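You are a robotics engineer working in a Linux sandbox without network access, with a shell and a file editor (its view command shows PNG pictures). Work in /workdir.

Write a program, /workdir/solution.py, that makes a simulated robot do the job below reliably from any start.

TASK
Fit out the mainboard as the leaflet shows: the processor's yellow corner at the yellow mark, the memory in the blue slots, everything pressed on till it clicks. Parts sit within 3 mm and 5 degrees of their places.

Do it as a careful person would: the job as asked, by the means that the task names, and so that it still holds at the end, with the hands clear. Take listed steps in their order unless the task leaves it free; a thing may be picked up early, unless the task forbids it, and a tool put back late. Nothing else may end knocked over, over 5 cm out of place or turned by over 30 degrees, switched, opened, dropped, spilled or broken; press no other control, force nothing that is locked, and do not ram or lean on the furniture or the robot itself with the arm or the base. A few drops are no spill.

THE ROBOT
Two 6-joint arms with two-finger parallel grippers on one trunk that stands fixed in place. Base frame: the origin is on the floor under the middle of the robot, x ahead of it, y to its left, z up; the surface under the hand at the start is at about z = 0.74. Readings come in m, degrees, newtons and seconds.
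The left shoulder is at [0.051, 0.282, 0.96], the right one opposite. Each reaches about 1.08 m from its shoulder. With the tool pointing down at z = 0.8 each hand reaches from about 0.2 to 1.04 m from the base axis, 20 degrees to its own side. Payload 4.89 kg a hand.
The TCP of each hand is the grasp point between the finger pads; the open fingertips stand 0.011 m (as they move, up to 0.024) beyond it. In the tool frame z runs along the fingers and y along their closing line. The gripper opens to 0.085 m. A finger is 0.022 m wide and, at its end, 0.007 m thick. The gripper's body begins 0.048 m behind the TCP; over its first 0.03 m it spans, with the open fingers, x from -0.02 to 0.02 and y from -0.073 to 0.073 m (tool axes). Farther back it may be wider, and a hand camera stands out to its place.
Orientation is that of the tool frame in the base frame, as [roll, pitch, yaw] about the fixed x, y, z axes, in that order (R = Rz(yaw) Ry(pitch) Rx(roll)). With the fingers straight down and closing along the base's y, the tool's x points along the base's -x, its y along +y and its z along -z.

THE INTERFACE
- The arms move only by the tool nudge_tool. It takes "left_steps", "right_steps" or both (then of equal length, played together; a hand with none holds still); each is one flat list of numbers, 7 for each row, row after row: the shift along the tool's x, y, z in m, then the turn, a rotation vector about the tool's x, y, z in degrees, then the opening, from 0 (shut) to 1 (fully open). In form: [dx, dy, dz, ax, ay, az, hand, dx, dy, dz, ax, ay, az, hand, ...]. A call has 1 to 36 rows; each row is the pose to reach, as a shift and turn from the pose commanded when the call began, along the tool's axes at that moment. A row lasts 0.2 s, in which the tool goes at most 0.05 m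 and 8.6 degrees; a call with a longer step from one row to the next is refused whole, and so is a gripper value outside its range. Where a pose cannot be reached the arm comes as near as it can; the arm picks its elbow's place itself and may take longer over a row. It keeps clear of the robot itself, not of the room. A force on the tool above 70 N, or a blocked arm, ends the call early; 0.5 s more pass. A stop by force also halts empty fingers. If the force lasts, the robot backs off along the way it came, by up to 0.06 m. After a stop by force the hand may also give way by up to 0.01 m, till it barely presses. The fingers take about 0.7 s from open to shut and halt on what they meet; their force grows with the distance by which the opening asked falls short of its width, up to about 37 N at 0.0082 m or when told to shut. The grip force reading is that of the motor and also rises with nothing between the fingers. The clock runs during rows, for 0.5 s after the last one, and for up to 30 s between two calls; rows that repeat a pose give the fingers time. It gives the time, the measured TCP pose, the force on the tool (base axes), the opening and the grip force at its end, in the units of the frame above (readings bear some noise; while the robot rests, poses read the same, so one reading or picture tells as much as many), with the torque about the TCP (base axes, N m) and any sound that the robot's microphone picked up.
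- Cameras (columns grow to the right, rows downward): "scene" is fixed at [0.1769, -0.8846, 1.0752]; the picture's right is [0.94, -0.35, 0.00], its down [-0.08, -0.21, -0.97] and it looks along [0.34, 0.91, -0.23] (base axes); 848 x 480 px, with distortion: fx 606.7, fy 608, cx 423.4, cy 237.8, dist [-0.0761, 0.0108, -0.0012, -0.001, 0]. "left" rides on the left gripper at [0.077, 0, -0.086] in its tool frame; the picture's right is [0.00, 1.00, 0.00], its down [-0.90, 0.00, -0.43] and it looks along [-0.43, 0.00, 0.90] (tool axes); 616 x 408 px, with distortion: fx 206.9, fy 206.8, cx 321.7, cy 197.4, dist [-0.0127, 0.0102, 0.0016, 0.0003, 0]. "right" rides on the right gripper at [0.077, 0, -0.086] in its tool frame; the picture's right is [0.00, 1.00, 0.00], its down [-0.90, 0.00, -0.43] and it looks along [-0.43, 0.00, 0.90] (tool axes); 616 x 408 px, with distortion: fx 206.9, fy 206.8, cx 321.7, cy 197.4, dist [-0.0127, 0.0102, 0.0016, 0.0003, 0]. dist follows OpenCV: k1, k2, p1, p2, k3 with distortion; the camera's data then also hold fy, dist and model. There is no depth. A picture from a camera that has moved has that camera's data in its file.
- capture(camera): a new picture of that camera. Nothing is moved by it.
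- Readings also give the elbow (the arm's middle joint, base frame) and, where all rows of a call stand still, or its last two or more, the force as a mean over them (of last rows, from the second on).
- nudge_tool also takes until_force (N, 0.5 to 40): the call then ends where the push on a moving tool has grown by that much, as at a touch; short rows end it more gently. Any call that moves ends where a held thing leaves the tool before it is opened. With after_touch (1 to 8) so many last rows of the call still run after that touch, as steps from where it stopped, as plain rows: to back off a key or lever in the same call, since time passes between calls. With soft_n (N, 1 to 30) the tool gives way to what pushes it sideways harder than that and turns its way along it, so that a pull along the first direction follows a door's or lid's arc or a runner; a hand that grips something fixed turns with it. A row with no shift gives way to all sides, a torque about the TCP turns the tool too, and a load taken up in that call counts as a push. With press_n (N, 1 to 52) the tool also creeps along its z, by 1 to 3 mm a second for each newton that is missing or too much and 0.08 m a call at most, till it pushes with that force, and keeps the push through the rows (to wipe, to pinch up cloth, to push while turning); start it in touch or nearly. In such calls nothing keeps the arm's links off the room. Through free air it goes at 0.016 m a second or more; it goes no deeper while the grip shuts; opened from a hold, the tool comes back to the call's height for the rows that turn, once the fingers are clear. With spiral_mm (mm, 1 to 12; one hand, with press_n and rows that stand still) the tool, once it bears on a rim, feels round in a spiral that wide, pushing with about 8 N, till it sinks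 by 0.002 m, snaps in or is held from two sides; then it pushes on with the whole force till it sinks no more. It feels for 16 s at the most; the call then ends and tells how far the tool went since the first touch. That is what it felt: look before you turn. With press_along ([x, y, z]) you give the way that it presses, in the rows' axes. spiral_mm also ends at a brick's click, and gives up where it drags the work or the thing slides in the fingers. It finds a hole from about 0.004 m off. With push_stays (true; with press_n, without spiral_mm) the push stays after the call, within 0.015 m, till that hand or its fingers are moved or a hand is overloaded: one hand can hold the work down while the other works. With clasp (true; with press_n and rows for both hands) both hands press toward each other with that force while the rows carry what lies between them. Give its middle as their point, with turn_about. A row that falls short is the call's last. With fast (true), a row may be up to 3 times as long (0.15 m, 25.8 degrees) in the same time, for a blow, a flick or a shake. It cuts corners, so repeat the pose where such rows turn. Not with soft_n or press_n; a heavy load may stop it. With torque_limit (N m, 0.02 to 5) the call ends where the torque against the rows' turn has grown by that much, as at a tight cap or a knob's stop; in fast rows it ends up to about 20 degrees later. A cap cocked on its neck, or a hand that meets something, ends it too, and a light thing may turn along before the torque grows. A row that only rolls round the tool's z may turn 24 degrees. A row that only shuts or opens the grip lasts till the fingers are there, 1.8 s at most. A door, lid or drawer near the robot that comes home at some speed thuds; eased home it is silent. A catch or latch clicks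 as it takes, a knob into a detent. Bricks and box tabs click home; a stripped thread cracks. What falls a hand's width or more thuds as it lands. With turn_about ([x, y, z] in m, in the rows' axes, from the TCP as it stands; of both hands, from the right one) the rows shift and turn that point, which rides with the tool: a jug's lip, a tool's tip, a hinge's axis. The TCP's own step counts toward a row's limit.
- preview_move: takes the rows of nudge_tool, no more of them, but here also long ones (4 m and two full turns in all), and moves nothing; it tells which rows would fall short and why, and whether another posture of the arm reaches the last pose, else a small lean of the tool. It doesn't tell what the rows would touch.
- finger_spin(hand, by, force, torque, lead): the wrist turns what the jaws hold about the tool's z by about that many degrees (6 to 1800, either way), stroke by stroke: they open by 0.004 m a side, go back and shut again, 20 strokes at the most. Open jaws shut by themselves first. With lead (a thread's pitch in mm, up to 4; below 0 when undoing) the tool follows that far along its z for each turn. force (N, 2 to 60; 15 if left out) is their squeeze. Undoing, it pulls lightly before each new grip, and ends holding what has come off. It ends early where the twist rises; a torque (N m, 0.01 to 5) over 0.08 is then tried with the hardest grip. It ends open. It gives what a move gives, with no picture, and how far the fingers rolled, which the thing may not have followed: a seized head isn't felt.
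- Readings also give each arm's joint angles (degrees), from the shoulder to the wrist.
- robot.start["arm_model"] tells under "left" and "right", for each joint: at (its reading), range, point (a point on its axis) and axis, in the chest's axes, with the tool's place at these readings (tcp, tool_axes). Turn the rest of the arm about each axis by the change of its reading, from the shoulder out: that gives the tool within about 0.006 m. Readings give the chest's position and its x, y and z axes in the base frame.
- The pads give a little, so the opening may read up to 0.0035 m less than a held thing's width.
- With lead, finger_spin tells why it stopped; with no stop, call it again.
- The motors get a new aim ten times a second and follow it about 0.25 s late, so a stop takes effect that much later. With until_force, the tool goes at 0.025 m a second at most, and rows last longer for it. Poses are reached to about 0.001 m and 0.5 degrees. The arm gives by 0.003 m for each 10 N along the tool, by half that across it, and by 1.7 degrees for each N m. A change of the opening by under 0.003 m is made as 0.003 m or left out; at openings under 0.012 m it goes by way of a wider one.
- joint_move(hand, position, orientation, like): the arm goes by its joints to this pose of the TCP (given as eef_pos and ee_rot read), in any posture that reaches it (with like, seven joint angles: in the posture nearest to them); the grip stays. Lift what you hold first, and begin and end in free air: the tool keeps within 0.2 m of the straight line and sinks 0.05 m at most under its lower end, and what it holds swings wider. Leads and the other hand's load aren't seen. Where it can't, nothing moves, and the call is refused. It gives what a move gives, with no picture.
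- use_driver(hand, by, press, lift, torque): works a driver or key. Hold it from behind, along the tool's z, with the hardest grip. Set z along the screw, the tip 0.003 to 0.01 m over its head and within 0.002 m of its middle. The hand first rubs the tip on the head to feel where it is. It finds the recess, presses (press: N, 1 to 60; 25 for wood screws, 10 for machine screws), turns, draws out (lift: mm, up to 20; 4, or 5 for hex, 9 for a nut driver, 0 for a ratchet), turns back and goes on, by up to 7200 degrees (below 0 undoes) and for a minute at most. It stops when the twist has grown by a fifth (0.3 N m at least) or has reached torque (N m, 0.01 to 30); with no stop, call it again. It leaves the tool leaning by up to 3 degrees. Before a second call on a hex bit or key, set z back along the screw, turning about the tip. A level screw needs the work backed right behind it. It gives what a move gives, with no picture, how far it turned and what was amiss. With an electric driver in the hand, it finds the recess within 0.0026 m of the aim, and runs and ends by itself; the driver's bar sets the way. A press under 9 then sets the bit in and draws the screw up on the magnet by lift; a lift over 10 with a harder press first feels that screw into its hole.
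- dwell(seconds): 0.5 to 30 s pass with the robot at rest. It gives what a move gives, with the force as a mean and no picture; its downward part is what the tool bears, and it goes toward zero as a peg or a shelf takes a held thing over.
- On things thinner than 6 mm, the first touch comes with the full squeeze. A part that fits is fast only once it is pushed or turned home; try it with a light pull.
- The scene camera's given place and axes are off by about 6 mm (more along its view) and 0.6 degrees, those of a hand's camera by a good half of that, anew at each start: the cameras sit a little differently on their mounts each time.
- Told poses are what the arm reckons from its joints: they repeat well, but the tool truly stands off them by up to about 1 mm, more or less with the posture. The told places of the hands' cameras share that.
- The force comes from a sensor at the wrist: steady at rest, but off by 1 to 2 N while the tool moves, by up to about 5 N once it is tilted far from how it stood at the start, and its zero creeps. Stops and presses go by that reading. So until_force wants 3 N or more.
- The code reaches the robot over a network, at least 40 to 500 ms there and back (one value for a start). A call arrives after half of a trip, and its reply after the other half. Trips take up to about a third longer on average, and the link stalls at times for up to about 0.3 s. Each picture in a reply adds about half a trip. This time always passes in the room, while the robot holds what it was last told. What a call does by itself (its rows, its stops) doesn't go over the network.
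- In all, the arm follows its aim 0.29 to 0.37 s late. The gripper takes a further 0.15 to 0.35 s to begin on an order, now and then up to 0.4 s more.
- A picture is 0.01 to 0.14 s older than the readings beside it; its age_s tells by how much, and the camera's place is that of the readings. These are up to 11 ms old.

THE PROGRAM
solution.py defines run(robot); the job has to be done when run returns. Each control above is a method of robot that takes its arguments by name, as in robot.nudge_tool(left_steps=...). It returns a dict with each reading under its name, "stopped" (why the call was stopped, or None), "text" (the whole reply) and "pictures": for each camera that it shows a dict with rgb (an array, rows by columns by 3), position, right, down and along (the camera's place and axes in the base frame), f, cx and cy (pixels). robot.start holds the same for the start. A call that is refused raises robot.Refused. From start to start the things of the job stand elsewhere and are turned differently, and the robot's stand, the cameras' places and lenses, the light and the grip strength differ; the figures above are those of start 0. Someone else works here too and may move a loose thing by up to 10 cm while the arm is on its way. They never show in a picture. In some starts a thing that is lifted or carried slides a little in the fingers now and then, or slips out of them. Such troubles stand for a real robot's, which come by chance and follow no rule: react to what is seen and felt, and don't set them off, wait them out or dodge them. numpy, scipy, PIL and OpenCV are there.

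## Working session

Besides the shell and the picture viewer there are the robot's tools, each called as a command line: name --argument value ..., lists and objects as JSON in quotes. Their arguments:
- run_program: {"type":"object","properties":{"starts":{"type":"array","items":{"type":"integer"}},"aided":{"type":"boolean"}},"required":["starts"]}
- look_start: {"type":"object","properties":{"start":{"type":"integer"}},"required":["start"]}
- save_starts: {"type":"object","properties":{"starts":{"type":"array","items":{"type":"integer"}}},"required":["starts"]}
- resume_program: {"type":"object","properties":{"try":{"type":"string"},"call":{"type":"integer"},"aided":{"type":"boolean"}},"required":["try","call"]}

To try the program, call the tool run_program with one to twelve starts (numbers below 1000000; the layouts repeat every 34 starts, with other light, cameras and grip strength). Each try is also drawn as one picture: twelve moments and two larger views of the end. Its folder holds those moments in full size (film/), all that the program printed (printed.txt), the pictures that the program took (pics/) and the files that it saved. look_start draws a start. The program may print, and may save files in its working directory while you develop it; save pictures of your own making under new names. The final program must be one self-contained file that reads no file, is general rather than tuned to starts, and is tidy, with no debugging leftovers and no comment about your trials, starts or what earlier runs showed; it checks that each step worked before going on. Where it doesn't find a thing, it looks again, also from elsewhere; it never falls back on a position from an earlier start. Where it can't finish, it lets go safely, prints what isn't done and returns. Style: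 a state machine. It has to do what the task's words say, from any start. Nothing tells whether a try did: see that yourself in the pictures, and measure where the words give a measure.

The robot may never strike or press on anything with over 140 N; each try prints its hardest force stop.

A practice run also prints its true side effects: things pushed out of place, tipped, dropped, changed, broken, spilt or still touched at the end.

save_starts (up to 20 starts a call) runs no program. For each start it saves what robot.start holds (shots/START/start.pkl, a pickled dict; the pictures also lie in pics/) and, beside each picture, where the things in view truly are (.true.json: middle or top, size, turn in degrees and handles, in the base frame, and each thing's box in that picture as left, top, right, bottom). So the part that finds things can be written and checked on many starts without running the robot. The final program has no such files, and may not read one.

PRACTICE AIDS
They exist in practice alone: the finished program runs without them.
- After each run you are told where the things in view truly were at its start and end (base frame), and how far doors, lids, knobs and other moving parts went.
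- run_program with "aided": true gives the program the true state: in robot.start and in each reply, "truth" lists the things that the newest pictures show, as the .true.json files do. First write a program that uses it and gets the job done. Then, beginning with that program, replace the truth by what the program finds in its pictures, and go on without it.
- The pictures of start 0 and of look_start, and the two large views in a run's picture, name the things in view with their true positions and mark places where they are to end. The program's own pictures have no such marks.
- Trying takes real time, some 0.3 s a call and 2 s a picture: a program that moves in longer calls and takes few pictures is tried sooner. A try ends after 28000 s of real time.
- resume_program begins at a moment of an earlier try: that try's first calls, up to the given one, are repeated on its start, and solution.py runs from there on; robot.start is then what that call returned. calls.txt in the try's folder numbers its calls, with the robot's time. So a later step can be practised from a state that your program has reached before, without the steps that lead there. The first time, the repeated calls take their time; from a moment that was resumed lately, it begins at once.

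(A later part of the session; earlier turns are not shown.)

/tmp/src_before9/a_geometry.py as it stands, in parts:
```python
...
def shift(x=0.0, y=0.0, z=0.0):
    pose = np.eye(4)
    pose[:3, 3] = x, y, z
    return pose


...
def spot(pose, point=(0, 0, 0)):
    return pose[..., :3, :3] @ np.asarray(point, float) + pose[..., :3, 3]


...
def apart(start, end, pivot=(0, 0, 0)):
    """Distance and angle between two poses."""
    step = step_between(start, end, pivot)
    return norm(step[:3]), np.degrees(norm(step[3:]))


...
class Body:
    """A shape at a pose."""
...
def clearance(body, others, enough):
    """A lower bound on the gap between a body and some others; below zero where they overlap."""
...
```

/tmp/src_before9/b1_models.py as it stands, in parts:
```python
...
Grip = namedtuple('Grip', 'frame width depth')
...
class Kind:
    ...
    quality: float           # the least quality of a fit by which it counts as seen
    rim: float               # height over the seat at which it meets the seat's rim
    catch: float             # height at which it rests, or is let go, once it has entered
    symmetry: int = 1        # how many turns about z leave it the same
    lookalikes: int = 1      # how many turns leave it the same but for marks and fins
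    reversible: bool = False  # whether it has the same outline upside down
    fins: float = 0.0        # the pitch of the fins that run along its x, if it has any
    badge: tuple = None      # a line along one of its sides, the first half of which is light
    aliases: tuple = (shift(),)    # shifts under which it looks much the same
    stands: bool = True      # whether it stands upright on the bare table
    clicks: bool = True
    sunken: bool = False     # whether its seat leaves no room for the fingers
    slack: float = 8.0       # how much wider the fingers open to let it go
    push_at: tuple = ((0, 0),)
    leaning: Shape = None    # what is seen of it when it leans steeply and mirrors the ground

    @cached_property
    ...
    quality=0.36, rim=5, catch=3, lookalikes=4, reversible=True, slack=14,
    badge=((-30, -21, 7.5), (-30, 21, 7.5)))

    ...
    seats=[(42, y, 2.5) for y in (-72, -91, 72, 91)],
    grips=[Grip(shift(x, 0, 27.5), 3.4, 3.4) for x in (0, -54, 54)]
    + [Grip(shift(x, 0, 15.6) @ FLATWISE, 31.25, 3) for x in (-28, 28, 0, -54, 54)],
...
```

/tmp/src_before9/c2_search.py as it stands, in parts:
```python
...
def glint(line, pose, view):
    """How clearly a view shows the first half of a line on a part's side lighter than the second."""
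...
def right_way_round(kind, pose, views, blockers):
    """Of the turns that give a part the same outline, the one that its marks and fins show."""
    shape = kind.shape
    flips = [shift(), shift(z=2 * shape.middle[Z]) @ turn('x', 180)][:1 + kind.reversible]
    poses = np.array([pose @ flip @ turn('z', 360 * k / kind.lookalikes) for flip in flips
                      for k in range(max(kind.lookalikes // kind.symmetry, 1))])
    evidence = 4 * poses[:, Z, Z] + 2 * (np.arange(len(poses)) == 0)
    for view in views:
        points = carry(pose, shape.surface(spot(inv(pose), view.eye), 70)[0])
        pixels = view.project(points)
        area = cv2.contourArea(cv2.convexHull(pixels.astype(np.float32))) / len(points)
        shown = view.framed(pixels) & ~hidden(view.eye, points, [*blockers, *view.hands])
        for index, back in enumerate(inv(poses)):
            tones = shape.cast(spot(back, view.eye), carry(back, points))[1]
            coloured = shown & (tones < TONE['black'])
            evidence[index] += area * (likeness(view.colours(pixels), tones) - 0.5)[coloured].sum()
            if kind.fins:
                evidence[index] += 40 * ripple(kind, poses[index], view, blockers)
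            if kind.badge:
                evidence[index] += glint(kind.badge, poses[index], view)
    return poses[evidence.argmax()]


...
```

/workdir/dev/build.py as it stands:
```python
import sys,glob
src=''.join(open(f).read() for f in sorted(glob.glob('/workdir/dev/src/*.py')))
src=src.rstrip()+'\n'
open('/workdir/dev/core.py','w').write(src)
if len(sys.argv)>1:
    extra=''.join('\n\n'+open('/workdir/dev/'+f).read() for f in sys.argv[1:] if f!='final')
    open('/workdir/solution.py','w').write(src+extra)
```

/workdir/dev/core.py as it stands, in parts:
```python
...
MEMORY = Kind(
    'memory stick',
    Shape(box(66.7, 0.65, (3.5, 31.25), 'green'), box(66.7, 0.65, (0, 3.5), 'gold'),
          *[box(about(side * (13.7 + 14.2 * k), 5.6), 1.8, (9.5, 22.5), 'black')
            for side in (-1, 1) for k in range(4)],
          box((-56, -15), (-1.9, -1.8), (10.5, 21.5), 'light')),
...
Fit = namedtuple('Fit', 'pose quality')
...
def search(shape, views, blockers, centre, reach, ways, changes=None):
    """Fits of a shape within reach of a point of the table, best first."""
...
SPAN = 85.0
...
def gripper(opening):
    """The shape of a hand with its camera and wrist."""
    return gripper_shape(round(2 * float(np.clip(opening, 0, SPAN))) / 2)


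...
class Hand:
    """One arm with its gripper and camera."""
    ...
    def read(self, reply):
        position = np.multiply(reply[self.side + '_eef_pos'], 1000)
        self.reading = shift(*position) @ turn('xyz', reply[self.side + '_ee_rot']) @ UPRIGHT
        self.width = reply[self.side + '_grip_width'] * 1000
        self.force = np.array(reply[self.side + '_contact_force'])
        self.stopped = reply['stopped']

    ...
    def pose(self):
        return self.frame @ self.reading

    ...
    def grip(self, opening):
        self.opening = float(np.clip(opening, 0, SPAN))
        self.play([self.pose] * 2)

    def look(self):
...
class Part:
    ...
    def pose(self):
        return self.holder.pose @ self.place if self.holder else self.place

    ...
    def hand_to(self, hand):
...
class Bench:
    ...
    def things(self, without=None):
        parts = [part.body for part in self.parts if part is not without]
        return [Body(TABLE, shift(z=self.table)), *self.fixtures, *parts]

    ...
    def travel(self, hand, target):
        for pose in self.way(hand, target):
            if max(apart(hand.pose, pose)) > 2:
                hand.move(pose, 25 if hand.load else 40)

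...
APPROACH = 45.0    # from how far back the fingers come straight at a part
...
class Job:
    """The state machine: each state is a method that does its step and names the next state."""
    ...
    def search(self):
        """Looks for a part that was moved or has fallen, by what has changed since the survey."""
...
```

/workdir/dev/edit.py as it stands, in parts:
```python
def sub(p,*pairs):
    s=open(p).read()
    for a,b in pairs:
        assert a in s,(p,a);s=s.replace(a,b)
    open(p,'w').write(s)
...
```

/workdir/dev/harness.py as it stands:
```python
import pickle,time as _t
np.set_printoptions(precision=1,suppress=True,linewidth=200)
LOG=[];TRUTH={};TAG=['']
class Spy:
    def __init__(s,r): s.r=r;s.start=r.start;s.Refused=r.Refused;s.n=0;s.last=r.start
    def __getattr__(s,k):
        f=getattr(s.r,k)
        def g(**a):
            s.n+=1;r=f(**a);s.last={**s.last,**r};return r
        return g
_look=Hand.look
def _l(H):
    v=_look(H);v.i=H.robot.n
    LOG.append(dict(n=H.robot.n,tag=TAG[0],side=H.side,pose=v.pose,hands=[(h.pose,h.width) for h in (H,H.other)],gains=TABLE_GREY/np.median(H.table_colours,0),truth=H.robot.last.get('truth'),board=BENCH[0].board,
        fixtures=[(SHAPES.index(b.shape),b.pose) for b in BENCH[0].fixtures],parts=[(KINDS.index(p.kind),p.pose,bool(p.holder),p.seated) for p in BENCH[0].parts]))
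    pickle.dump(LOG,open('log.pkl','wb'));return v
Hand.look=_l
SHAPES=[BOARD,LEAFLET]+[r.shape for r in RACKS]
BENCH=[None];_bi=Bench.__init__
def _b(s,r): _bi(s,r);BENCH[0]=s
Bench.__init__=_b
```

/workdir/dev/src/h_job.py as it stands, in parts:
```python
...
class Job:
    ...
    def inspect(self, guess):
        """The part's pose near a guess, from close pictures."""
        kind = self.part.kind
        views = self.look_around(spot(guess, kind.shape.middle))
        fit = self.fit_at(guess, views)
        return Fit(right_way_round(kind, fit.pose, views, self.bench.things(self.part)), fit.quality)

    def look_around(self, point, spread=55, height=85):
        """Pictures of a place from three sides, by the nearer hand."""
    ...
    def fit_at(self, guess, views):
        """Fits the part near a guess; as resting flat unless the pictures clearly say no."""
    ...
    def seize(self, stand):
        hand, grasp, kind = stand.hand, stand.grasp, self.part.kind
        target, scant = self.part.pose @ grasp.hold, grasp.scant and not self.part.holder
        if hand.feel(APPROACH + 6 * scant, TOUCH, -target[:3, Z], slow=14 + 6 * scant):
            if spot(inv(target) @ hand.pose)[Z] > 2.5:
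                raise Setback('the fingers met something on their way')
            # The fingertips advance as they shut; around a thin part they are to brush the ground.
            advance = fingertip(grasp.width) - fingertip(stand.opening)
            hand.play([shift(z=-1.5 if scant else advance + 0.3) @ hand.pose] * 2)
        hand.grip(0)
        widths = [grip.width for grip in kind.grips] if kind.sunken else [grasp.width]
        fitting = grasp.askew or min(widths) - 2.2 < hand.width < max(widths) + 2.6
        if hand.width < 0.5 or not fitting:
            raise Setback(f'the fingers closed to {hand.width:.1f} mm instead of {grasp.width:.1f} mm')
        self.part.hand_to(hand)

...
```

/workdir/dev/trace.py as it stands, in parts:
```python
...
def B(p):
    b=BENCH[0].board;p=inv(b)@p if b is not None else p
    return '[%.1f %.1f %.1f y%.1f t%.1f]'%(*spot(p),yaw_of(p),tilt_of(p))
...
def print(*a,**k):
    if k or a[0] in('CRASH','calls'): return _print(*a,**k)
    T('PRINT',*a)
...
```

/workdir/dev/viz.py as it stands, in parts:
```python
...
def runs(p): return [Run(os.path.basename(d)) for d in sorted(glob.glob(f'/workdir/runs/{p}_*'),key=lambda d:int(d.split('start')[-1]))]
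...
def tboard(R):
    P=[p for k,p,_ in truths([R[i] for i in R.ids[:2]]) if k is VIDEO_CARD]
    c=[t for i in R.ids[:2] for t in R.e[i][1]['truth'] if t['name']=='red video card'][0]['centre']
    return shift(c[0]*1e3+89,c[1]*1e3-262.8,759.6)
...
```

```bash
cd /workdir/dev; ./rg 022_start147 286 312 "grip" | cut -c1-170; echo ...; ./rg 022_start147 1080 1260 "grip|search \[|== " | cut -c1-170 | tail -62; grep -n "" ../runs/022_start147/calls.txt | sed -n 296,306p | cut -c1-220
```

```text
286 end [104.0 -27.0 2.5 y-0.0 t0.0] T [-269.3 -36.8 -23.3] yaw 222.0 tilt 0.0
286 == choose narrow heat sink
286 == locate narrow heat sink
294 fit_at [-165.0 -63.0 -19.5 y-139.1 t0.1] q0.37 moved 0.4 0.6
294 end [-165.0 -63.0 -19.5 y-139.1 t0.1] T [-0.3 -0.9 -1.3] yaw 222.0 tilt 0.0
294 == pick narrow heat sink
294 plan_route r(w14.0 o36 y-49 t0 c0.2+0.4)=>r(w14.0 o20 y90 t0 c1.1+0.4)
296 refine [-165.1 -63.1 -19.5 y-139.1 t0.1] q0.59 moved 0.2 0.1
298 feel r 45 5N -> False [-167.2 -59.9 15.4 y-49.4 t0.2] w36.4 c 7
300 draw True [-167.7 -60.0 44.9 y-49.4 t0.2] w14.0
300 plan_route r(w14.0 o20 y90 t0 c1.3+0.0)=>r(w14.0 o20 y90 t0 c1.3+0.0)
300 end [-165.4 -63.3 9.8 y-139.1 t0.2] T [ 0.2 0.4 -1.7] yaw 221.0 tilt 1.0
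300 == insert narrow heat sink
302 !! Setback('it slipped out of the fingers') ['[-243.5 518.8 240.3 y-0.0 t0.1]', '[-122.4 -45.7 124.9 y-26.6 t0.1]']
302 end [-119.3 -47.8 89.8 y-116.3 t0.2] T [-473. -257.1 -811.6] yaw 157.0 tilt 82.0
305 feel r 25 9N -> False [-122.3 -45.9 194.6 y-26.6 t0.1] w6.0 c 7
305 end [-119.3 -47.8 0.1 y-116.3 t0.2] T [-707. -513.1 -765.9] yaw 49.0 tilt 90.0
305 == locate narrow heat sink
311 fit_at [-113.1 -45.5 -0.0 y-125.4 t0.0] q0.00 moved 6.6 9.1
311 end [-119.3 -47.8 0.1 y-116.3 t0.2] T [-707. -513.1 -765.9] yaw 49.0 tilt 90.0
311 == search narrow heat sink
...
1083 plan_route NONE
1083 plan_fetch r(w44.0 o66 y0 t0 c0.0+0.0)
1085 refine [103.4 -26.7 3.5 y0.3 t0.0] q0.20 moved 0.2 0.0
1089 feel r 45 5N -> False [103.6 -27.1 33.3 y0.1 t0.3] w66.0 c 7
1091 draw True [103.5 -27.0 63.4 y0.1 t0.2] w43.9
1091 end [103.3 -26.7 33.5 y0.3 t0.1] T [-929.6 -534.2 -799.3] yaw 49.0 tilt 90.0
1095 feel r 50 5N -> True [-2.7 -217.4 11.3 y0.1 t0.2] w43.9 c 7
1097 end [-3.0 -217.1 -18.6 y0.3 t0.0] T [-823.3 -343.8 -747.2] yaw 49.0 tilt 90.0
1103 fit_at [-2.4 -217.5 -19.9 y-0.2 t0.2] q0.44 moved 1.4 0.5
1103 end [-2.4 -217.5 -19.9 y-0.2 t0.2] T [-823.8 -343.4 -745.9] yaw 49.0 tilt 90.0
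1103 plan_route r(w14.0 o36 y90 t0 c0.7+0.4)=>r(w14.0 o20 y-90 t0 c1.1+0.4)
1105 refine [-2.3 -217.4 -19.9 y179.8 t0.2] q0.57 moved 0.2 0.0
1109 feel r 45 5N -> False [-2.3 -213.2 15.3 y90.0 t0.4] w35.6 c 7
1111 draw True [-2.6 -213.3 45.2 y90.0 t0.4] w14.0
1111 plan_route r(w14.0 o20 y-90 t0 c1.0+0.0)=>r(w14.0 o20 y-90 t0 c1.0+0.0)
1111 end [-2.7 -217.5 10.1 y179.8 t0.1] T [-823.5 -343.3 -775.9] yaw 49.0 tilt 90.0
1120 feel r 21 9N -> True [104.3 23.1 38.5 y-89.7 t0.8] w14.0 c 7
1121 feel r 10 14N -> True [104.5 23.1 38.5 y-89.7 t0.8] w14.0 c 7
1122 feel r 15 21N -> True [104.3 22.7 37.1 y-89.8 t0.6] w14.0 c 8
1124 end [104.0 27.0 2.5 y-0.0 t0.0] T [-930.3 -587.8 -768.3] yaw 49.0 tilt 90.0
1133 fit_at [59.9 201.2 -16.3 y-0.0 t0.1] q0.36 moved 0.8 0.1
1133 end [59.9 201.2 -16.3 y-0.0 t0.1] T [-0.2 -1. -0.1] yaw 0.0 tilt 0.0
1133 plan_route l(w3.4 o25 y-0 t0 c0.0+0.0)=>l(w3.4 o6 y0 t0 c0.7+0.0)
1135 refine [59.9 201.1 -16.3 y-0.1 t0.1] q0.38 moved 0.1 0.1
1137 feel l 45 5N -> False [60.0 201.7 31.5 y-0.0 t0.2] w26.0 c 0
1139 draw True [59.8 201.6 61.1 y-0.0 t0.2] w3.6
1139 plan_route l(w3.6 o7 y0 t0 c0.7+0.0)=>l(w3.6 o7 y0 t0 c0.7+0.0)
1139 end [59.6 201.4 13.2 y-0.1 t0.1] T [ 0.1 -0.2 -0.6] yaw 0.0 tilt 1.0
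1147 feel l 28 9N -> True [41.8 -72.9 54.8 y0.4 t0.6] w3.6 c 0
1148 feel l 14 14N -> True [42.2 -72.2 52.1 y0.3 t0.2] w3.6 c 0
1149 feel l 16 21N -> True [42.0 -72.7 50.2 y0.3 t0.3] w3.6 c 1
1151 end [42.0 -72.0 2.5 y-0.0 t0.0] T [-0.3 -0.8 -0.9] yaw 0.0 tilt 0.0
1158 fit_at [59.9 237.1 -15.9 y-0.1 t0.1] q0.42 moved 0.5 0.1
1158 end [59.9 237.1 -15.9 y-0.1 t0.1] T [-0.2 -0.9 -0.5] yaw 0.0 tilt 0.0
1158 plan_route l(w3.4 o25 y-0 t0 c0.0+0.0)=>l(w3.4 o6 y0 t0 c0.9+0.0)
1160 refine [59.9 237.1 -15.9 y-0.1 t0.1] q0.39 moved 0.0 0.0
1161 feel l 45 5N -> False [60.3 236.6 32.2 y-0.0 t0.1] w25.2 c 1
1163 draw True [60.4 236.4 61.6 y-0.0 t0.1] w3.6
1163 plan_route l(w3.6 o7 y0 t0 c0.9+0.0)=>l(w3.6 o7 y0 t0 c0.9+0.0)
1163 end [60.0 236.9 13.4 y-0.1 t0.1] T [-0.3 -0.7 -0.8] yaw 0.0 tilt 1.0
1169 feel l 28 9N -> True [41.9 -92.9 59.2 y0.1 t0.4] w3.6 c 1
1170 !! Setback('it stands 8.4 mm above its seat') ['[42.5 -92.3 66.9 y-0.0 t0.2]', '[-242.5 -440.2 240.8 y0.1 t0.1]']
1170 end [42.2 -91.7 18.7 y-0.1 t0.1] T [-0.5 -0.1 -4.1] yaw 0.0 tilt 0.0
1171 !! Setback('it slipped out of the fingers') ['[42.1 -92.3 87.5 y-0.0 t0.2]', '[-242.6 -440.2 240.8 y0.1 t0.1]']
1171 end [41.8 -91.7 39.3 y-0.1 t0.1] T [ -0.1 7.9 -30.7] yaw 0.0 tilt 36.0
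1174 feel l 25 9N -> False [42.3 -92.7 157.3 y-0.0 t0.2] w6.0 c 1
1174 end [41.8 -91.7 7.0 y-0.1 t0.1] T [-0.1 7.9 1.5] yaw 0.0 tilt 36.0
1181 fit_at [44.9 -92.5 7.1 y-1.9 t0.1] q0.05 moved 3.3 1.7
1181 end [41.8 -91.7 7.0 y-0.1 t0.1] T [-0.1 7.9 1.5] yaw 0.0 tilt 36.0
1225 fit_at [41.9 -91.3 12.5 y0.4 t36.3] q0.36 moved 0.3 1.8
1225 weighed 0.32
1225 end [41.9 -91.3 12.5 y0.4 t36.3] T [-0.2 -1.7 -0.9] yaw 0.0 tilt 36.0
1225 plan_route NONE
1225 plan_fetch r(w2.7 o25 y1 t0 c0.0+2.8)
1227 refine [42.2 -91.3 12.5 y0.4 t36.3] q0.39 moved 0.3 0.1
1231 feel r 51 5N -> False [97.0 -74.4 52.4 y0.3 t0.4] w24.8 c 8
1233 draw True [96.8 -74.2 82.5 y0.3 t0.4] w6.8
1233 end [42.1 -91.4 42.4 y0.4 t36.4] T [-0.3 5.3 -2.8] yaw 0.0 tilt 2.0
1237 feel r 50 5N -> True [-2.2 -161.7 32.2 y80.3 t0.4] w6.8 c 8
1239 end [5.7 -218.5 -8.0 y80.3 t36.9] T [ 11.2 -0.9 -23.3] yaw 80.0 tilt 90.0
1245 fit_at [-3.3 -216.8 -11.1 y79.8 t0.1] q0.04 moved 0.3 37.0
1245 end [5.7 -218.5 -8.0 y80.3 t36.9] T [ 11.2 -0.9 -23.3] yaw 80.0 tilt 90.0
296:296 550.6 s capture
297:297 551.7 s nudge_tool
298:298 555.9 s nudge_tool
299:299 557.6 s nudge_tool
300:300 561.0 s nudge_tool
301:301 563.1 s nudge_tool
302:302 564.7 s nudge_tool
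303:303 566.1 s nudge_tool
304:304 568.9 s nudge_tool
305:305 570.8 s nudge_tool
306:306 572.9 s nudge_tool
```

```bash
cd /workdir/dev; python3 - <<'EOF'
import glob,re
for d in sorted(glob.glob('../runs/01[4-9]_*')+glob.glob('../runs/02*_*')):
    try: L=open(d+'/trace.txt').read().splitlines()
    except Exception: continue
    clean=True;name=''
    for i,l in enumerate(L):
        if '== choose' in l: clean=True
        if '== insert' in l: name=l.split('insert')[1][:18]
        if '== measure' in l: clean=False
        if '!!' in l:
            if clean and 'it stands' in l:
                nxt=[m for m in L[i+1:i+14] if '!!' in m or 'fit_in_hand' in m][:1]
                print(d[8:],name,re.search(r'stands [\d.]+',l)[0],L[i+1].split('truth-mine')[-1],'|',re.sub(r' +',' ',nxt[0][14:80]) if nxt else '')
            clean=False
EOF
```

```text
019_start51  memory stick stands 8.6  [-0.3 -0.5 -5.2] yaw 0.0 tilt 1.0 |  fit_in_hand change [ 0.7 -0.1 -3.4 0.3 -0.5 0.1] q0.32
019_start51  network card stands 8.2  [-0.3  0.3 -3. ] yaw 0.0 tilt 5.0 |  fit_in_hand change [ 0.1 -0.1 -1.9 0.3 4.8 0.1] q0.41
020_start108  memory stick stands 9.9  [ 0.9  1.3 -0.9] yaw 0.0 tilt 1.0 |  fit_in_hand change [ 0.5 0.2 0.5 -0.2 -0.2 -0.1] q0.28
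020_start108  video card stands 7.8  [ 0.8 -0.5 -5.5] yaw 0.0 tilt 0.0 |  fit_in_hand change [-0.9 0.1 -5.7 -0.3 -0. 0. ] q0.50
020_start127  narrow heat sink stands 4.1  [-0.3 -0.4 -4. ] yaw 180.0 tilt 2.0 |  fit_in_hand change [ 0.7 0.4 -2.8 -0.1 -1.4 -0.1] q0.57
020_start127  security module stands 10.5  [ -0.    1.  -10.2] yaw 0.0 tilt 2.0 |  fit_in_hand change [ 0.1 0.4 -8.9 0.1 -1. 0. ] q0.37
020_start127  network card stands 4.6  [ 0.4  0.  -2.5] yaw 0.0 tilt 3.0 |  fit_in_hand change [-1.1 -0.1 -1.8 -0.1 -3.5 0.1] q0.42
020_start85  narrow heat sink stands 3.4  [-0.2  0.1 -2.5] yaw 180.0 tilt 2.0 |  fit_in_hand change [ 1.1 -0. -1.4 0. 2.9 -0. ] q0.49
021_start105  processor heat si stands 1.9  [-0.1  0.1  1.3] yaw 180.0 tilt 0.0 |  fit_in_hand change [ 0.1 0.1 -0.3 0.1 -0.6 0.1] q0.38
021_start132  memory stick stands 9.7  [ 0.1  0.3 -6.4] yaw 0.0 tilt 0.0 |  fit_in_hand change [ 0.2 0.3 -4.1 0. -0.5 -0.1] q0.35
021_start132  memory stick stands 11.1  [ 0.2 -0.2 -0.7] yaw -1.0 tilt 2.0 |  fit_in_hand change [ 0.6 0. 0.5 0.3 -2.3 -0.1] q0.33
022_start140  memory stick stands 9.5  [ 0.  -0.  -0.8] yaw 0.0 tilt 1.0 |  fit_in_hand change [ 0.3 -0.1 0.2 0.5 0.1 0.2] q0.32
022_start143  video card stands 8.5  [ 0.2 -0.9 -6.8] yaw 0.0 tilt 2.0 |  fit_in_hand change [ 0.3 -0.5 -6.4 -0.2 1.5 0.2] q0.55
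022_start145  cooler fan stands 4.5  [-0.5 -0.3 -3.5] yaw 90.0 tilt 2.0 |  fit_in_hand change [ 0.1 -0.1 -7.9 -0.1 1.1 -0.1] q0.48
022_start145  narrow heat sink stands 3.4  [-0.2 -0.7 -2.7] yaw 180.0 tilt 2.0 |  fit_in_hand change [-0.3 0.4 -1.4 -0.1 1.7 -0.1] q0.45
022_start145  memory stick stands 7.7  [-0.3 -0.6 -3.3] yaw 0.0 tilt 0.0 |  fit_in_hand change [ 0.2 -0. -2.8 0.3 -0.4 -0.1] q0.32
022_start145  video card stands 6.9  [-0.1 -0.1 -6.1] yaw 0.0 tilt 1.0 |  fit_in_hand change [ 1.6 -0. -4.8 -0.3 1.1 -0. ] q0.51
022_start146  cooler fan stands 7.3  [-0.6  1.1 -6.9] yaw 180.0 tilt 1.0 |  fit_in_hand change [-0. -0. -6.7 0.3 -0.5 -0. ] q0.41
022_start147  memory stick stands 8.4  [-0.5 -0.1 -4.1] yaw 0.0 tilt 0.0 |  Setback('it slipped out of the fingers') ['[42.1 -92.3 87.5 y-0.
```

```bash
cd /workdir/dev; python3 - <<'EOF'
from edit import *
sub('src/b1_models.py',
("Grip(shift(x, 0, 27.5), 3.4, 3.4)","Grip(shift(x, 0, 25), 3.4, 7)"),
("""    aliases: tuple""","""    spread: float = 55.0     # from how far aside it is looked at
    aliases: tuple"""),
("    badge=((-30, -21, 7.5), (-30, 21, 7.5)))","    badge=((-30, -21, 7.5), (-30, 21, 7.5)), spread=110)"))
sub('src/c2_search.py',("evidence[index] += glint(","evidence[index] += 4 * glint("))
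sub('src/h_job.py',
("""        views = self.look_around(spot(guess, kind.shape.middle))
        fit = self.fit_at(guess, views)
        return Fit(right_way_round(kind, fit.pose, views, self.bench.things(self.part)), fit.quality)
""","""        views = self.look_around(spot(guess, kind.shape.middle), kind.spread)
        fit, others = self.fit_at(guess, views), self.bench.things(self.part)
        if any(body.shape is kind.shape and apart(body.pose, fit.pose, kind.shape.middle)[0] < 3
               for body in others):
            return Fit(fit.pose, 0)    # that is another one of its kind
        return Fit(right_way_round(kind, fit.pose, views, others), fit.quality)
"""),
("""        target, scant = self.part.pose @ grasp.hold, grasp.scant and not self.part.holder
""","""        target = self.part.pose @ grasp.hold
        deeper = Body(gripper(grasp.width), target @ shift(z=-6))
        scant = grasp.scant and not self.part.holder and clearance(
            deeper, [part.body for part in self.bench.parts if part is not self.part], 1) > 0
"""))
EOF
grep -n "^def clearance" -A22 src/a_geometry.py | cut -d- -f2-; ./mk plain 0 8; ./mk drop 0 8 260
```

```text
322:def clearance(body, others, enough):
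    """A lower bound on the gap between a body and some others; below zero where they overlap."""
    low, high = body.bounds
    for other in others:
        if np.maximum(other.bounds[0] - high, low - other.bounds[1]).max() < enough:
            gaps = np.maximum(other.shape.heights_over(body.shape, other.back @ body.pose),
                              body.shape.heights_over(other.shape, body.back @ other.pose).T)
            enough = min(enough, gaps.min())
    return enough


def overlap(body, others):
    """How deep a body and any of some others run into each other."""
    near = [other for other in others if clearance(body, [other], 0) < 0]
    return max([0, *(max(body.dent_by(other), other.dent_by(body)) for other in near)])


def sight(eye, points, blockers):
    """How far an eye sees toward each of some points, if a body is in the way."""
    reach = np.full(len(points), np.inf)
    if len(points):
        low, high = np.minimum(points.min(0), eye), np.maximum(points.max(0), eye)
        rays = unit(points - eye)
1 [200. -50.] 396 38s unreach PICK processordrawpick; unreach INSERT processormovetravel; SKIP narrow  [ -4. -217. -8.] y-45 t0
5 [ 150. -150.] 373 38s left[128. 279. 47.] y-22 t0 free1>[ -0. -293. 120.] y-104 t0 free0[0, 0, 0]; memory stick, LAY_DOWN: no free way leads there
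```

```bash
cd /workdir/dev; ./py <<'EOF'
for R in runs('022')[:7]+runs('020')[:3]:
    b=tboard(R);out=[];last=None
    for l in R.log:
        T=[t for t in l['truth'] or [] if t['name']=='memory stick' and abs(t['centre'][1]*1e3-b[1,3])<100 and t['centre'][2]<.78]
        s=sorted((round(t['centre'][1]*1e3-b[1,3],1).item(),t['tilt']) for t in T)
        if s and s!=last and len(s)>=len(last or []): out.append('%d:%s'%(l['n'],' '.join('%g/%d'%a for a in s)));last=s
    print(R.name,' | '.join(out))
    print('    tilts',{t['name']:t['tilt'] for t in R.log[-1]['truth'] if t['tilt']>1})
EOF
```

```text
140 403:-72.2/1 | 426:-91.2/1 -71.2/4 | 452:-91.2/1 -71.2/4 71.8/1 | 493:-91.2/1 -71.2/4 69.8/9 89.8/1
    tilts {'push pin': 2, 'memory stick': 4}
141 346:-71.2/1 | 368:-91.2/1 -70.2/7 | 394:-91.2/1 -70.2/7 71.8/1 | 418:-91.2/1 -70.2/7 70.8/5 90.8/0
    tilts {'memory stick': 7}
142 354:-73.2/2 | 384:-93.2/9 -73.2/2 | 407:-93.2/9 -73.2/2 70.8/1 | 433:-93.2/9 -73.2/2 69.8/7 90.8/1
    tilts {'memory stick': 2}
143 368:-73.2/2 | 390:-92.2/2 -71.2/4 | 416:-92.2/2 -71.2/4 71.8/1 | 439:-92.2/2 -71.2/4 69.8/9 89.8/1
    tilts {'push pin': 2, 'memory stick': 4}
144 385:-72.2/0 | 409:-91.2/0 -70.2/7 | 435:-91.2/0 -70.2/7 72.8/3 | 459:-91.2/0 -70.2/7 70.8/7 90.8/1
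    tilts {'push pin': 3, 'memory stick': 7}
145 413:-72.2/1 | 454:-92.2/3 -72.2/1 | 475:-92.2/3 -72.2/1 71.8/1 | 498:-92.2/3 -72.2/1 69.8/7 89.8/1
    tilts {'push pin': 2, 'memory stick': 3}
146 435:-72.2/1 | 459:-92.2/2 -71.2/4 | 480:-92.2/2 -71.2/4 70.8/2 | 504:-92.2/2 -71.2/4 69.8/7 89.8/1
    tilts {'push pin': 2, 'memory stick': 4}
85 426:-72.2/2 | 448:-92.2/2 -71.2/2 | 473:-92.2/2 -71.2/2 71.8/1 | 499:-92.2/2 -71.2/2 69.8/8 90.8/1
    tilts {'push pin': 2, 'memory stick': 2}
107 348:-72.2/0 | 371:-92.2/2 -71.2/3 | 393:-92.2/2 -71.2/3 71.8/1 | 415:-92.2/2 -71.2/3 69.8/9 90.8/2
    tilts {'memory stick': 3}
108 361:-72.2/0 | 384:-91.2/0 -71.2/7 | 409:-91.2/0 -71.2/7 71.8/0 | 445:-91.2/0 -71.2/7 70.8/6 90.8/0
    tilts {'push pin': 2, 'memory stick': 7}
```

```bash
cd /workdir/dev; cat > memx.py <<'EOF'
# dev only: only the memory, with the true tilts after each call
_sv=Job.survey
def _late(J):
    s=_sv(J);J.todo=[t for t in J.todo if t[0] is MEMORY];return s
Job.survey=_late
_pl=Hand.play
def _p(h,poses,**k):
    try: return _pl(h,poses,**k)
    finally:
        b=BENCH[0].board
        if TAG[0] in('insert','push_home','straighten'):
            L=sorted((round(t['centre'][1]*1e3-b[1,3],1).item(),t['tilt']) for t in h.robot.last['truth'] if t['name']=='memory stick' and abs(t['centre'][1]*1e3-b[1,3])<100)
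            T('   TILT',B(h.pose),'w%.1f'%h.width,h.force,' '.join('%g/%d'%a for a in L))
Hand.play=_p
EOF
cat >> trace.py <<'EOF'
    if r.last.get('truth') and J.bench.board is not None:
        TAG[0]='end';h=J.bench.hands[0];seen={}
        for y in (110,-110):
            J.bench.travel(h,J.bench.board@shift(-20,y,130));h.look()
            seen.update({(t['name'],*t['centre']):t for t in r.last['truth']})
        T('ENDTILT',len(seen),[(t['name'][:8],t['tilt']) for t in seen.values() if t['tilt']>1])
EOF
python3 build.py harness.py trace.py memx.py
```

```text
(no output)
```

run_program --starts '[141]' --aided true

```text
start 141: the program ran to its end; ended at 340 s after 171 calls; force stops 0; side effects: none; picture: runs/023_start141/film.png
truly, at the start (base frame, m): processor middle [0.516, -0.306, 0.756], turned -92.0 degrees; processor heat sink middle [0.787, -0.285, 0.758], turned 108.0 degrees; coin cell middle [0.509, -0.359, 0.756], turned -96.0 degrees; push pin middle [0.623, -0.425, 0.762], turned -90.0 degrees; push pin middle [0.663, -0.425, 0.762], turned -90.0 degrees; push pin middle [0.703, -0.425, 0.762], turned -90.0 degrees; push pin middle [0.743, -0.425, 0.762], turned -90.0 degrees; cooler fan middle [0.902, -0.356, 0.747], turned -53.0 degrees; memory stick middle [0.723, 0.219, 0.76], turned -90.0 degrees; memory stick middle [0.723, 0.183, 0.76], turned -90.0 degrees; memory stick middle [0.723, 0.147, 0.76], turned -90.0 degrees; memory stick middle [0.723, 0.111, 0.76], turned -90.0 degrees; red video card middle [0.574, 0.173, 0.784], turned -90.0 degrees; blue network card middle [0.516, 0.185, 0.784], turned -90.0 degrees; security module middle [0.518, 0.097, 0.757], turned -90.0 degrees; narrow heat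 sink middle [0.835, 0.009, 0.752], turned -61.0 degrees
truly, at the end (base frame, m): processor middle [0.516, -0.306, 0.756], turned -92.0 degrees; processor heat sink middle [0.787, -0.285, 0.758], turned 108.0 degrees; coin cell middle [0.509, -0.359, 0.756], turned -96.0 degrees; push pin middle [0.623, -0.425, 0.762], turned -90.0 degrees; push pin middle [0.663, -0.425, 0.762], turned -90.0 degrees; push pin middle [0.703, -0.425, 0.762], turned -90.0 degrees; push pin middle [0.743, -0.425, 0.762], turned -90.0 degrees; cooler fan middle [0.902, -0.356, 0.747], turned -53.0 degrees; memory stick middle [0.705, 0.001, 0.778], turned -90.0 degrees; memory stick middle [0.705, -0.02, 0.778], turned -90.0 degrees; memory stick middle [0.705, -0.181, 0.778], turned -90.0 degrees; memory stick middle [0.705, -0.16, 0.778], turned -90.0 degrees; red video card middle [0.574, 0.173, 0.784], turned -90.0 degrees; blue network card middle [0.516, 0.185, 0.784], turned -90.0 degrees; security module middle [0.518, 0.097, 0.757], turned -90.0 degrees; narrow heat sink middle [0.835, 0.009, 0.752], turned -61.0 degrees
calls 166 time 331.8
```

```bash
cd /workdir/dev; grep -E "TILT" ../runs/023_start141/trace.txt | ./sh | awk '$5<75 || /END/' | cut -c1-150
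```

```text
77 TILT [42.1 -72.4 71.8 y-0.2 t0.2] w3.6 [ 0.3 -0.2 1. ] -72.5/0
79 TILT [42.1 -73.4 64.5 y-0.2 t0.2] w3.6 [-0.1 0.4 0.9] -73.5/0
80 TILT [42.3 -72.4 64.7 y-0.2 t0.6] w3.6 [ 0. -0.5 0.5] -72.5/0
81 TILT [42.3 -72.4 64.6 y-0.2 t0.2] w3.6 [0. 0.2 0.8] -72.5/0
82 TILT [41.8 -73.0 49.7 y-0.2 t0.4] w3.6 [-0.3 -0.4 0.7] -72.5/0
83 TILT [41.8 -73.1 48.9 y-0.2 t0.4] w3.6 [-0.8 0.2 0.7] -72.5/0
84 TILT [42.0 -73.0 45.1 y-0.1 t0.1] w3.6 [-1.3 0.1 1.8] -72.5/0
85 TILT [42.0 -72.9 44.6 y-0.1 t0.1] w7.3 [ 0.1 -0.4 1. ] -72.5/0
100 TILT [42.3 -91.6 71.3 y-0.2 t0.4] w3.6 [-0.4 -0.4 1.4] -91.5/0 -72.5/0
102 TILT [41.2 -91.6 65.3 y-0.2 t0.5] w3.6 [-0.3 -0.6 0.5] -91.5/0 -72.5/0
103 TILT [42.2 -90.5 63.9 y-0.2 t0.1] w3.6 [-0.5 0.3 0.8] -90.5/0 -72.5/0
104 TILT [42.3 -91.9 64.8 y-0.2 t0.4] w3.6 [0.1 0.1 0.8] -91.5/0 -72.5/0
105 TILT [41.6 -92.4 49.0 y-0.2 t0.4] w3.6 [-0.5 -0.7 0.2] -92.5/0 -72.5/0
106 TILT [41.7 -92.7 48.2 y-0.2 t0.4] w3.6 [-1.3 0. 0.3] -92.5/1 -72.5/0
107 TILT [41.6 -92.4 46.6 y-0.2 t0.5] w3.6 [-1.3 -0.1 1.2] -92.5/1 -72.5/0
108 TILT [41.5 -92.3 44.2 y-0.1 t0.5] w3.6 [-0.6 0.9 1.5] -91.5/1 -72.5/0
109 TILT [41.6 -92.6 43.2 y-0.1 t0.4] w5.6 [-0.2 -0.1 0.7] -91.5/1 -70.5/7
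124 TILT [43.0 71.5 70.6 y0.3 t0.3] w3.6 [-0.4 0.1 0.7] -91.5/1 -70.5/7 71.5/0
126 TILT [42.9 71.5 63.3 y-0.2 t0.3] w3.6 [-0.3 -0.3 0.4] -91.5/1 -70.5/7 71.5/0
127 TILT [43.0 71.3 64.4 y-0.2 t0.3] w3.6 [-0.6 -0.6 0.8] -91.5/1 -70.5/7 71.5/0
128 TILT [42.5 70.9 49.2 y-0.2 t0.1] w3.6 [-0.6 0. 0.2] -91.5/1 -70.5/7 71.5/0
129 TILT [42.8 71.0 47.6 y-0.2 t0.3] w3.6 [ 0.1 -0.7 1.7] -91.5/1 -70.5/7 71.5/0
130 TILT [42.7 71.3 43.8 y-0.2 t0.4] w3.6 [-0.6 -0.7 1.7] -91.5/1 -70.5/7 71.5/0
131 TILT [42.7 71.4 43.7 y-0.2 t0.4] w5.9 [-0.3 -0.1 1.2] -91.5/1 -70.5/7 71.5/0
146 TILT [42.0 90.2 70.9 y0.2 t0.2] w3.6 [ 0.2 -0.1 1.6] -91.5/1 -70.5/7 71.5/0 90.5/0
148 TILT [42.0 91.4 64.5 y-0.3 t0.3] w3.6 [-0.5 -0.8 0.8] -91.5/1 -70.5/7 71.5/0 91.5/0
149 TILT [42.1 90.6 64.0 y-0.3 t0.3] w3.6 [-0.2 -0.9 0.8] -91.5/1 -70.5/7 71.5/0 90.5/0
150 TILT [41.4 90.1 49.2 y-0.3 t0.6] w3.6 [-0.9 -0.7 1. ] -91.5/1 -70.5/7 71.5/0 90.5/1
151 TILT [41.5 89.9 47.8 y-0.3 t0.4] w3.6 [-0.5 -0.8 1.1] -91.5/1 -70.5/7 71.5/0 89.5/0
152 TILT [41.4 90.6 45.3 y-0.3 t0.4] w3.6 [-4. 0.2 1.6] -91.5/1 -70.5/7 71.5/0 90.5/1
153 TILT [41.5 90.5 45.3 y-0.3 t0.2] w3.6 [-5.4 0.7 4.8] -91.5/1 -70.5/7 71.5/0 90.5/0
154 TILT [41.6 90.5 45.7 y-0.4 t0.4] w6.3 [-0.1 -0.7 0.8] -91.5/1 -70.5/7 69.5/10 90.5/1
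159 TILT [42.5 89.8 74.0 y44.9 t0.1] w0.0 [-0.1 0.1 1.2] -91.5/1 -70.5/7 69.5/10 90.5/1
160 TILT [41.8 90.2 58.3 y44.9 t0.1] w0.0 [ 0.1 -0.4 1.7] -91.5/1 -70.5/7 69.5/10 90.5/1
161 TILT [41.9 89.9 56.7 y44.9 t0.1] w0.0 [-0.4 -1.5 3.5] -91.5/1 -70.5/7 69.5/10 90.5/1
171 ENDTILT 16 [('memory s', 10), ('memory s', 7)]
```

```bash
cd /workdir/dev; cat > memy.py <<'EOF'
_lg=Job.let_go;CNT=[0]
STR={'a':[4.2],'b':[5.2],'c':[7.3],'d':[3.2,6.6],'e':[8.5],'f':'ramp','g':[3.3,7.3],'h':[10],'i':[12.5]}
def _l(hand,opening,distance=APPROACH):
    if hand.load:
        CNT[0]+=1
        if CNT[0]%2==0:
            load=hand.load;load.hand_to(None);k=int(round(BENCH[0].board[1,3]/50+1.8))%3
            order=[['abcdefghi','cefgdbahi'],['dgfbacehi','fgcedbahi'],['bafdgcehi','gfecdabhi']][k][CNT[0]//2-1]
            for s in order:
                T('  STRAT',s,STR[s])
                if s=='f':
                    rows=[]
                    for i,o in enumerate(np.linspace(0.5,7,14)): rows+=[0,0,-0.0001*(i%2),0,0,0,o/SPAN]
                    hand.read(hand.robot.nudge_tool(**{hand.side+'_steps':list(map(float,rows))}));hand.grip(7)
                else:
                    for o in STR[s]: hand.grip(o)
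                if max(t['tilt'] for t in hand.robot.last['truth'] if t['name']=='memory stick' and abs(t['centre'][1]*1e3-hand.pose[1,3])<30)>4: break
                hand.grip(0)
    _lg(hand,opening,distance)
Job.let_go=staticmethod(_l)
EOF
python3 build.py harness.py trace.py memx.py memy.py
```

```text
(no output)
```

run_program --starts '[141,147,144]' --aided true

```text
start 141: the program ran to its end; ended at 336 s after 172 calls; force stops 0; side effects: none; picture: runs/024_start141/film.png
truly, at the start (base frame, m): processor middle [0.516, -0.306, 0.756], turned -92.0 degrees; processor heat sink middle [0.787, -0.285, 0.758], turned 108.0 degrees; coin cell middle [0.509, -0.359, 0.756], turned -96.0 degrees; push pin middle [0.623, -0.425, 0.762], turned -90.0 degrees; push pin middle [0.663, -0.425, 0.762], turned -90.0 degrees; push pin middle [0.703, -0.425, 0.762], turned -90.0 degrees; push pin middle [0.743, -0.425, 0.762], turned -90.0 degrees; cooler fan middle [0.902, -0.356, 0.747], turned -53.0 degrees; memory stick middle [0.723, 0.219, 0.76], turned -90.0 degrees; memory stick middle [0.723, 0.183, 0.76], turned -90.0 degrees; memory stick middle [0.723, 0.147, 0.76], turned -90.0 degrees; memory stick middle [0.723, 0.111, 0.76], turned -90.0 degrees; red video card middle [0.574, 0.173, 0.784], turned -90.0 degrees; blue network card middle [0.516, 0.185, 0.784], turned -90.0 degrees; security module middle [0.518, 0.097, 0.757], turned -90.0 degrees; narrow heat sink middle [0.835, 0.009, 0.752], turned -61.0 degrees
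truly, at the end (base frame, m): processor middle [0.516, -0.306, 0.756], turned -92.0 degrees; processor heat sink middle [0.787, -0.285, 0.758], turned 108.0 degrees; coin cell middle [0.509, -0.359, 0.756], turned -96.0 degrees; push pin middle [0.623, -0.425, 0.762], turned -90.0 degrees; push pin middle [0.663, -0.425, 0.762], turned -90.0 degrees; push pin middle [0.703, -0.425, 0.762], turned -90.0 degrees; push pin middle [0.743, -0.425, 0.762], turned -90.0 degrees; cooler fan middle [0.902, -0.356, 0.747], turned -53.0 degrees; memory stick middle [0.705, 0.001, 0.779], turned -90.0 degrees; memory stick middle [0.705, -0.019, 0.778], turned -90.0 degrees; memory stick middle [0.705, -0.181, 0.778], turned -90.0 degrees; memory stick middle [0.705, -0.16, 0.778], turned -90.0 degrees; red video card middle [0.574, 0.173, 0.784], turned -90.0 degrees; blue network card middle [0.516, 0.185, 0.784], turned -90.0 degrees; security module middle [0.518, 0.097, 0.757], turned -90.0 degrees; narrow heat sink middle [0.835, 0.009, 0.752], turned -61.0 degrees
calls 167 time 328.2

start 147: the program ran to its end; ended at 324 s after 167 calls; force stops 0; side effects: none; picture: runs/024_start147/film.png
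truly, at the start (base frame, m): processor middle [0.513, -0.249, 0.756], turned -90.0 degrees; processor heat sink middle [0.726, -0.271, 0.758], turned -88.0 degrees; coin cell middle [0.511, -0.297, 0.751], turned -97.0 degrees; push pin middle [0.623, -0.375, 0.762], turned -90.0 degrees; push pin middle [0.663, -0.375, 0.762], turned -90.0 degrees; push pin middle [0.703, -0.375, 0.762], turned -90.0 degrees; push pin middle [0.743, -0.375, 0.762], turned -90.0 degrees; cooler fan middle [0.615, -0.277, 0.747], turned -105.0 degrees; memory stick middle [0.723, 0.269, 0.76], turned -90.0 degrees; memory stick middle [0.723, 0.233, 0.76], turned -90.0 degrees; memory stick middle [0.723, 0.197, 0.76], turned -90.0 degrees; memory stick middle [0.723, 0.161, 0.76], turned -90.0 degrees; red video card middle [0.574, 0.223, 0.784], turned -90.0 degrees; blue network card middle [0.516, 0.235, 0.784], turned -90.0 degrees; security module middle [0.518, 0.147, 0.757], turned -90.0 degrees; narrow heat sink middle [0.498, -0.103, 0.752], turned 132.0 degrees
truly, at the end (base frame, m): processor middle [0.513, -0.249, 0.756], turned -90.0 degrees; processor heat sink middle [0.726, -0.271, 0.758], turned -88.0 degrees; coin cell middle [0.511, -0.297, 0.751], turned -97.0 degrees; push pin middle [0.623, -0.375, 0.762], turned -90.0 degrees; push pin middle [0.663, -0.375, 0.762], turned -90.0 degrees; push pin middle [0.703, -0.375, 0.762], turned -90.0 degrees; push pin middle [0.743, -0.375, 0.762], turned -90.0 degrees; cooler fan middle [0.615, -0.277, 0.747], turned -105.0 degrees; memory stick middle [0.705, 0.051, 0.779], turned -90.0 degrees; memory stick middle [0.705, 0.03, 0.778], turned -90.0 degrees; memory stick middle [0.705, -0.131, 0.778], turned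 -90.0 degrees; memory stick middle [0.705, -0.11, 0.778], turned -90.0 degrees; red video card middle [0.574, 0.223, 0.784], turned -90.0 degrees; blue network card middle [0.516, 0.235, 0.784], turned -90.0 degrees; security module middle [0.518, 0.147, 0.757], turned -90.0 degrees; narrow heat sink middle [0.498, -0.103, 0.752], turned 132.0 degrees
calls 162 time 316.1

start 144: the program ran to its end; ended at 348 s after 178 calls; force stops 0; side effects: none; picture: runs/024_start144/film.png
truly, at the start (base frame, m): processor middle [0.408, -0.204, 0.756], turned -79.0 degrees; processor heat sink middle [0.52, -0.197, 0.758], turned -91.0 degrees; coin cell middle [0.412, -0.256, 0.756], turned -86.0 degrees; push pin middle [0.523, -0.325, 0.762], turned -90.0 degrees; push pin middle [0.563, -0.325, 0.762], turned -90.0 degrees; push pin middle [0.603, -0.325, 0.762], turned -90.0 degrees; push pin middle [0.643, -0.325, 0.762], turned -90.0 degrees; cooler fan middle [0.632, -0.186, 0.747], turned 163.0 degrees; memory stick middle [0.623, 0.319, 0.76], turned -90.0 degrees; memory stick middle [0.623, 0.283, 0.76], turned -90.0 degrees; memory stick middle [0.623, 0.247, 0.76], turned -90.0 degrees; memory stick middle [0.623, 0.211, 0.76], turned -90.0 degrees; red video card middle [0.474, 0.273, 0.784], turned -90.0 degrees; blue network card middle [0.416, 0.285, 0.784], turned -90.0 degrees; security module middle [0.418, 0.197, 0.757], turned -90.0 degrees; narrow heat sink middle [0.386, -0.015, 0.752], turned 40.0 degrees
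truly, at the end (base frame, m): processor middle [0.408, -0.204, 0.756], turned -79.0 degrees; processor heat sink middle [0.52, -0.197, 0.758], turned -91.0 degrees; coin cell middle [0.412, -0.256, 0.756], turned -86.0 degrees; push pin middle [0.523, -0.325, 0.762], turned -90.0 degrees; push pin middle [0.563, -0.325, 0.762], turned -90.0 degrees; push pin middle [0.603, -0.325, 0.762], turned -90.0 degrees; push pin middle [0.643, -0.325, 0.762], turned -90.0 degrees; cooler fan middle [0.632, -0.186, 0.747], turned 163.0 degrees; memory stick middle [0.605, 0.101, 0.779], turned -90.0 degrees; memory stick middle [0.605, 0.08, 0.778], turned -90.0 degrees; memory stick middle [0.605, -0.08, 0.778], turned -90.0 degrees; memory stick middle [0.605, -0.059, 0.778], turned -90.0 degrees; red video card middle [0.474, 0.273, 0.784], turned -90.0 degrees; blue network card middle [0.416, 0.285, 0.784], turned -90.0 degrees; security module middle [0.418, 0.197, 0.757], turned -90.0 degrees; narrow heat sink middle [0.386, -0.015, 0.752], turned 40.0 degrees
calls 174 time 342.0
```

```bash
cd /workdir/dev; for s in 141 147 144; do echo $s; grep -E "TILT|STRAT|feel . 45 20" ../runs/024_start$s/trace.txt | ./sh | awk '/STRAT/{p=1} /feel/{p=0} p' | sed -E 's/^[0-9]+ +//; s/TILT \[[^]]*\]//; s/ \[[^],]* [^]]*\]//' | tr '\n' ';' | sed 's/STRAT/\n/g' | cut -c1-170; echo; done
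```

```text
141

 a [4.2]; w3.6 -91.4/0 -72.4/0; w3.6 -91.4/0 -72.4/0;
 b [5.2]; w3.6 -91.4/0 -72.4/0; w3.6 -91.4/0 -72.4/0;
 c [7.3]; w7.9 -91.4/0 -72.4/1; w3.6 -91.4/0 -72.4/1;
 d [3.2, 6.6]; w3.6 -91.4/1 -72.4/1; w5.9 -91.4/1 -70.4/9; w5.9 -91.4/1 -70.4/9; w5.9 -91.4/1 -70.4/9;
 c [7.3]; w7.6 -91.4/1 -70.4/9 70.6/5 90.6/0; w7.6 -91.4/1 -70.4/9 70.6/5 90.6/0; w7.9 -91.4/1 -70.4/9 70.6/5 90.6/0;

147

 d [3.2, 6.6]; w3.6 -91.8/0 -72.8/0; w7.5 -91.8/0 -70.8/9; w7.5 -91.8/0 -70.8/9; w7.5 -91.8/0 -70.8/9;
 f ramp; w6.0 -91.8/0 -70.8/9 69.2/11 90.2/1; w6.0 -91.8/0 -70.8/9 69.2/11 90.2/1; w6.0 -91.8/0 -70.8/9 69.2/11 90.2/1;

144

 b [5.2]; w4.7 -90.7/1 -72.7/0; w3.5 -90.7/1 -72.7/0;
 a [4.2]; w3.5 -90.7/1 -72.7/0; w3.5 -90.7/1 -72.7/0;
 f ramp; w5.9 -90.7/1 -72.7/0; w3.5 -90.7/1 -72.7/0;
 d [3.2, 6.6]; w3.5 -90.7/1 -72.7/0; w7.4 -90.7/1 -69.7/10; w7.4 -90.7/1 -69.7/10; w7.4 -90.7/1 -69.7/10;
 g [3.3, 7.3]; w3.5 -90.7/1 -69.7/10 71.3/0 90.3/1; w7.4 -90.7/1 -69.7/10 71.3/2 90.3/1; w3.5 -90.7/1 -69.7/10 71.3/2 90.3/0;
 f ramp; w6.2 -90.7/1 -69.7/10 69.3/10 90.3/0; w6.2 -90.7/1 -69.7/10 69.3/10 90.3/0; w6.6 -90.7/1 -69.7/10 69.3/10 90.3/0;
```

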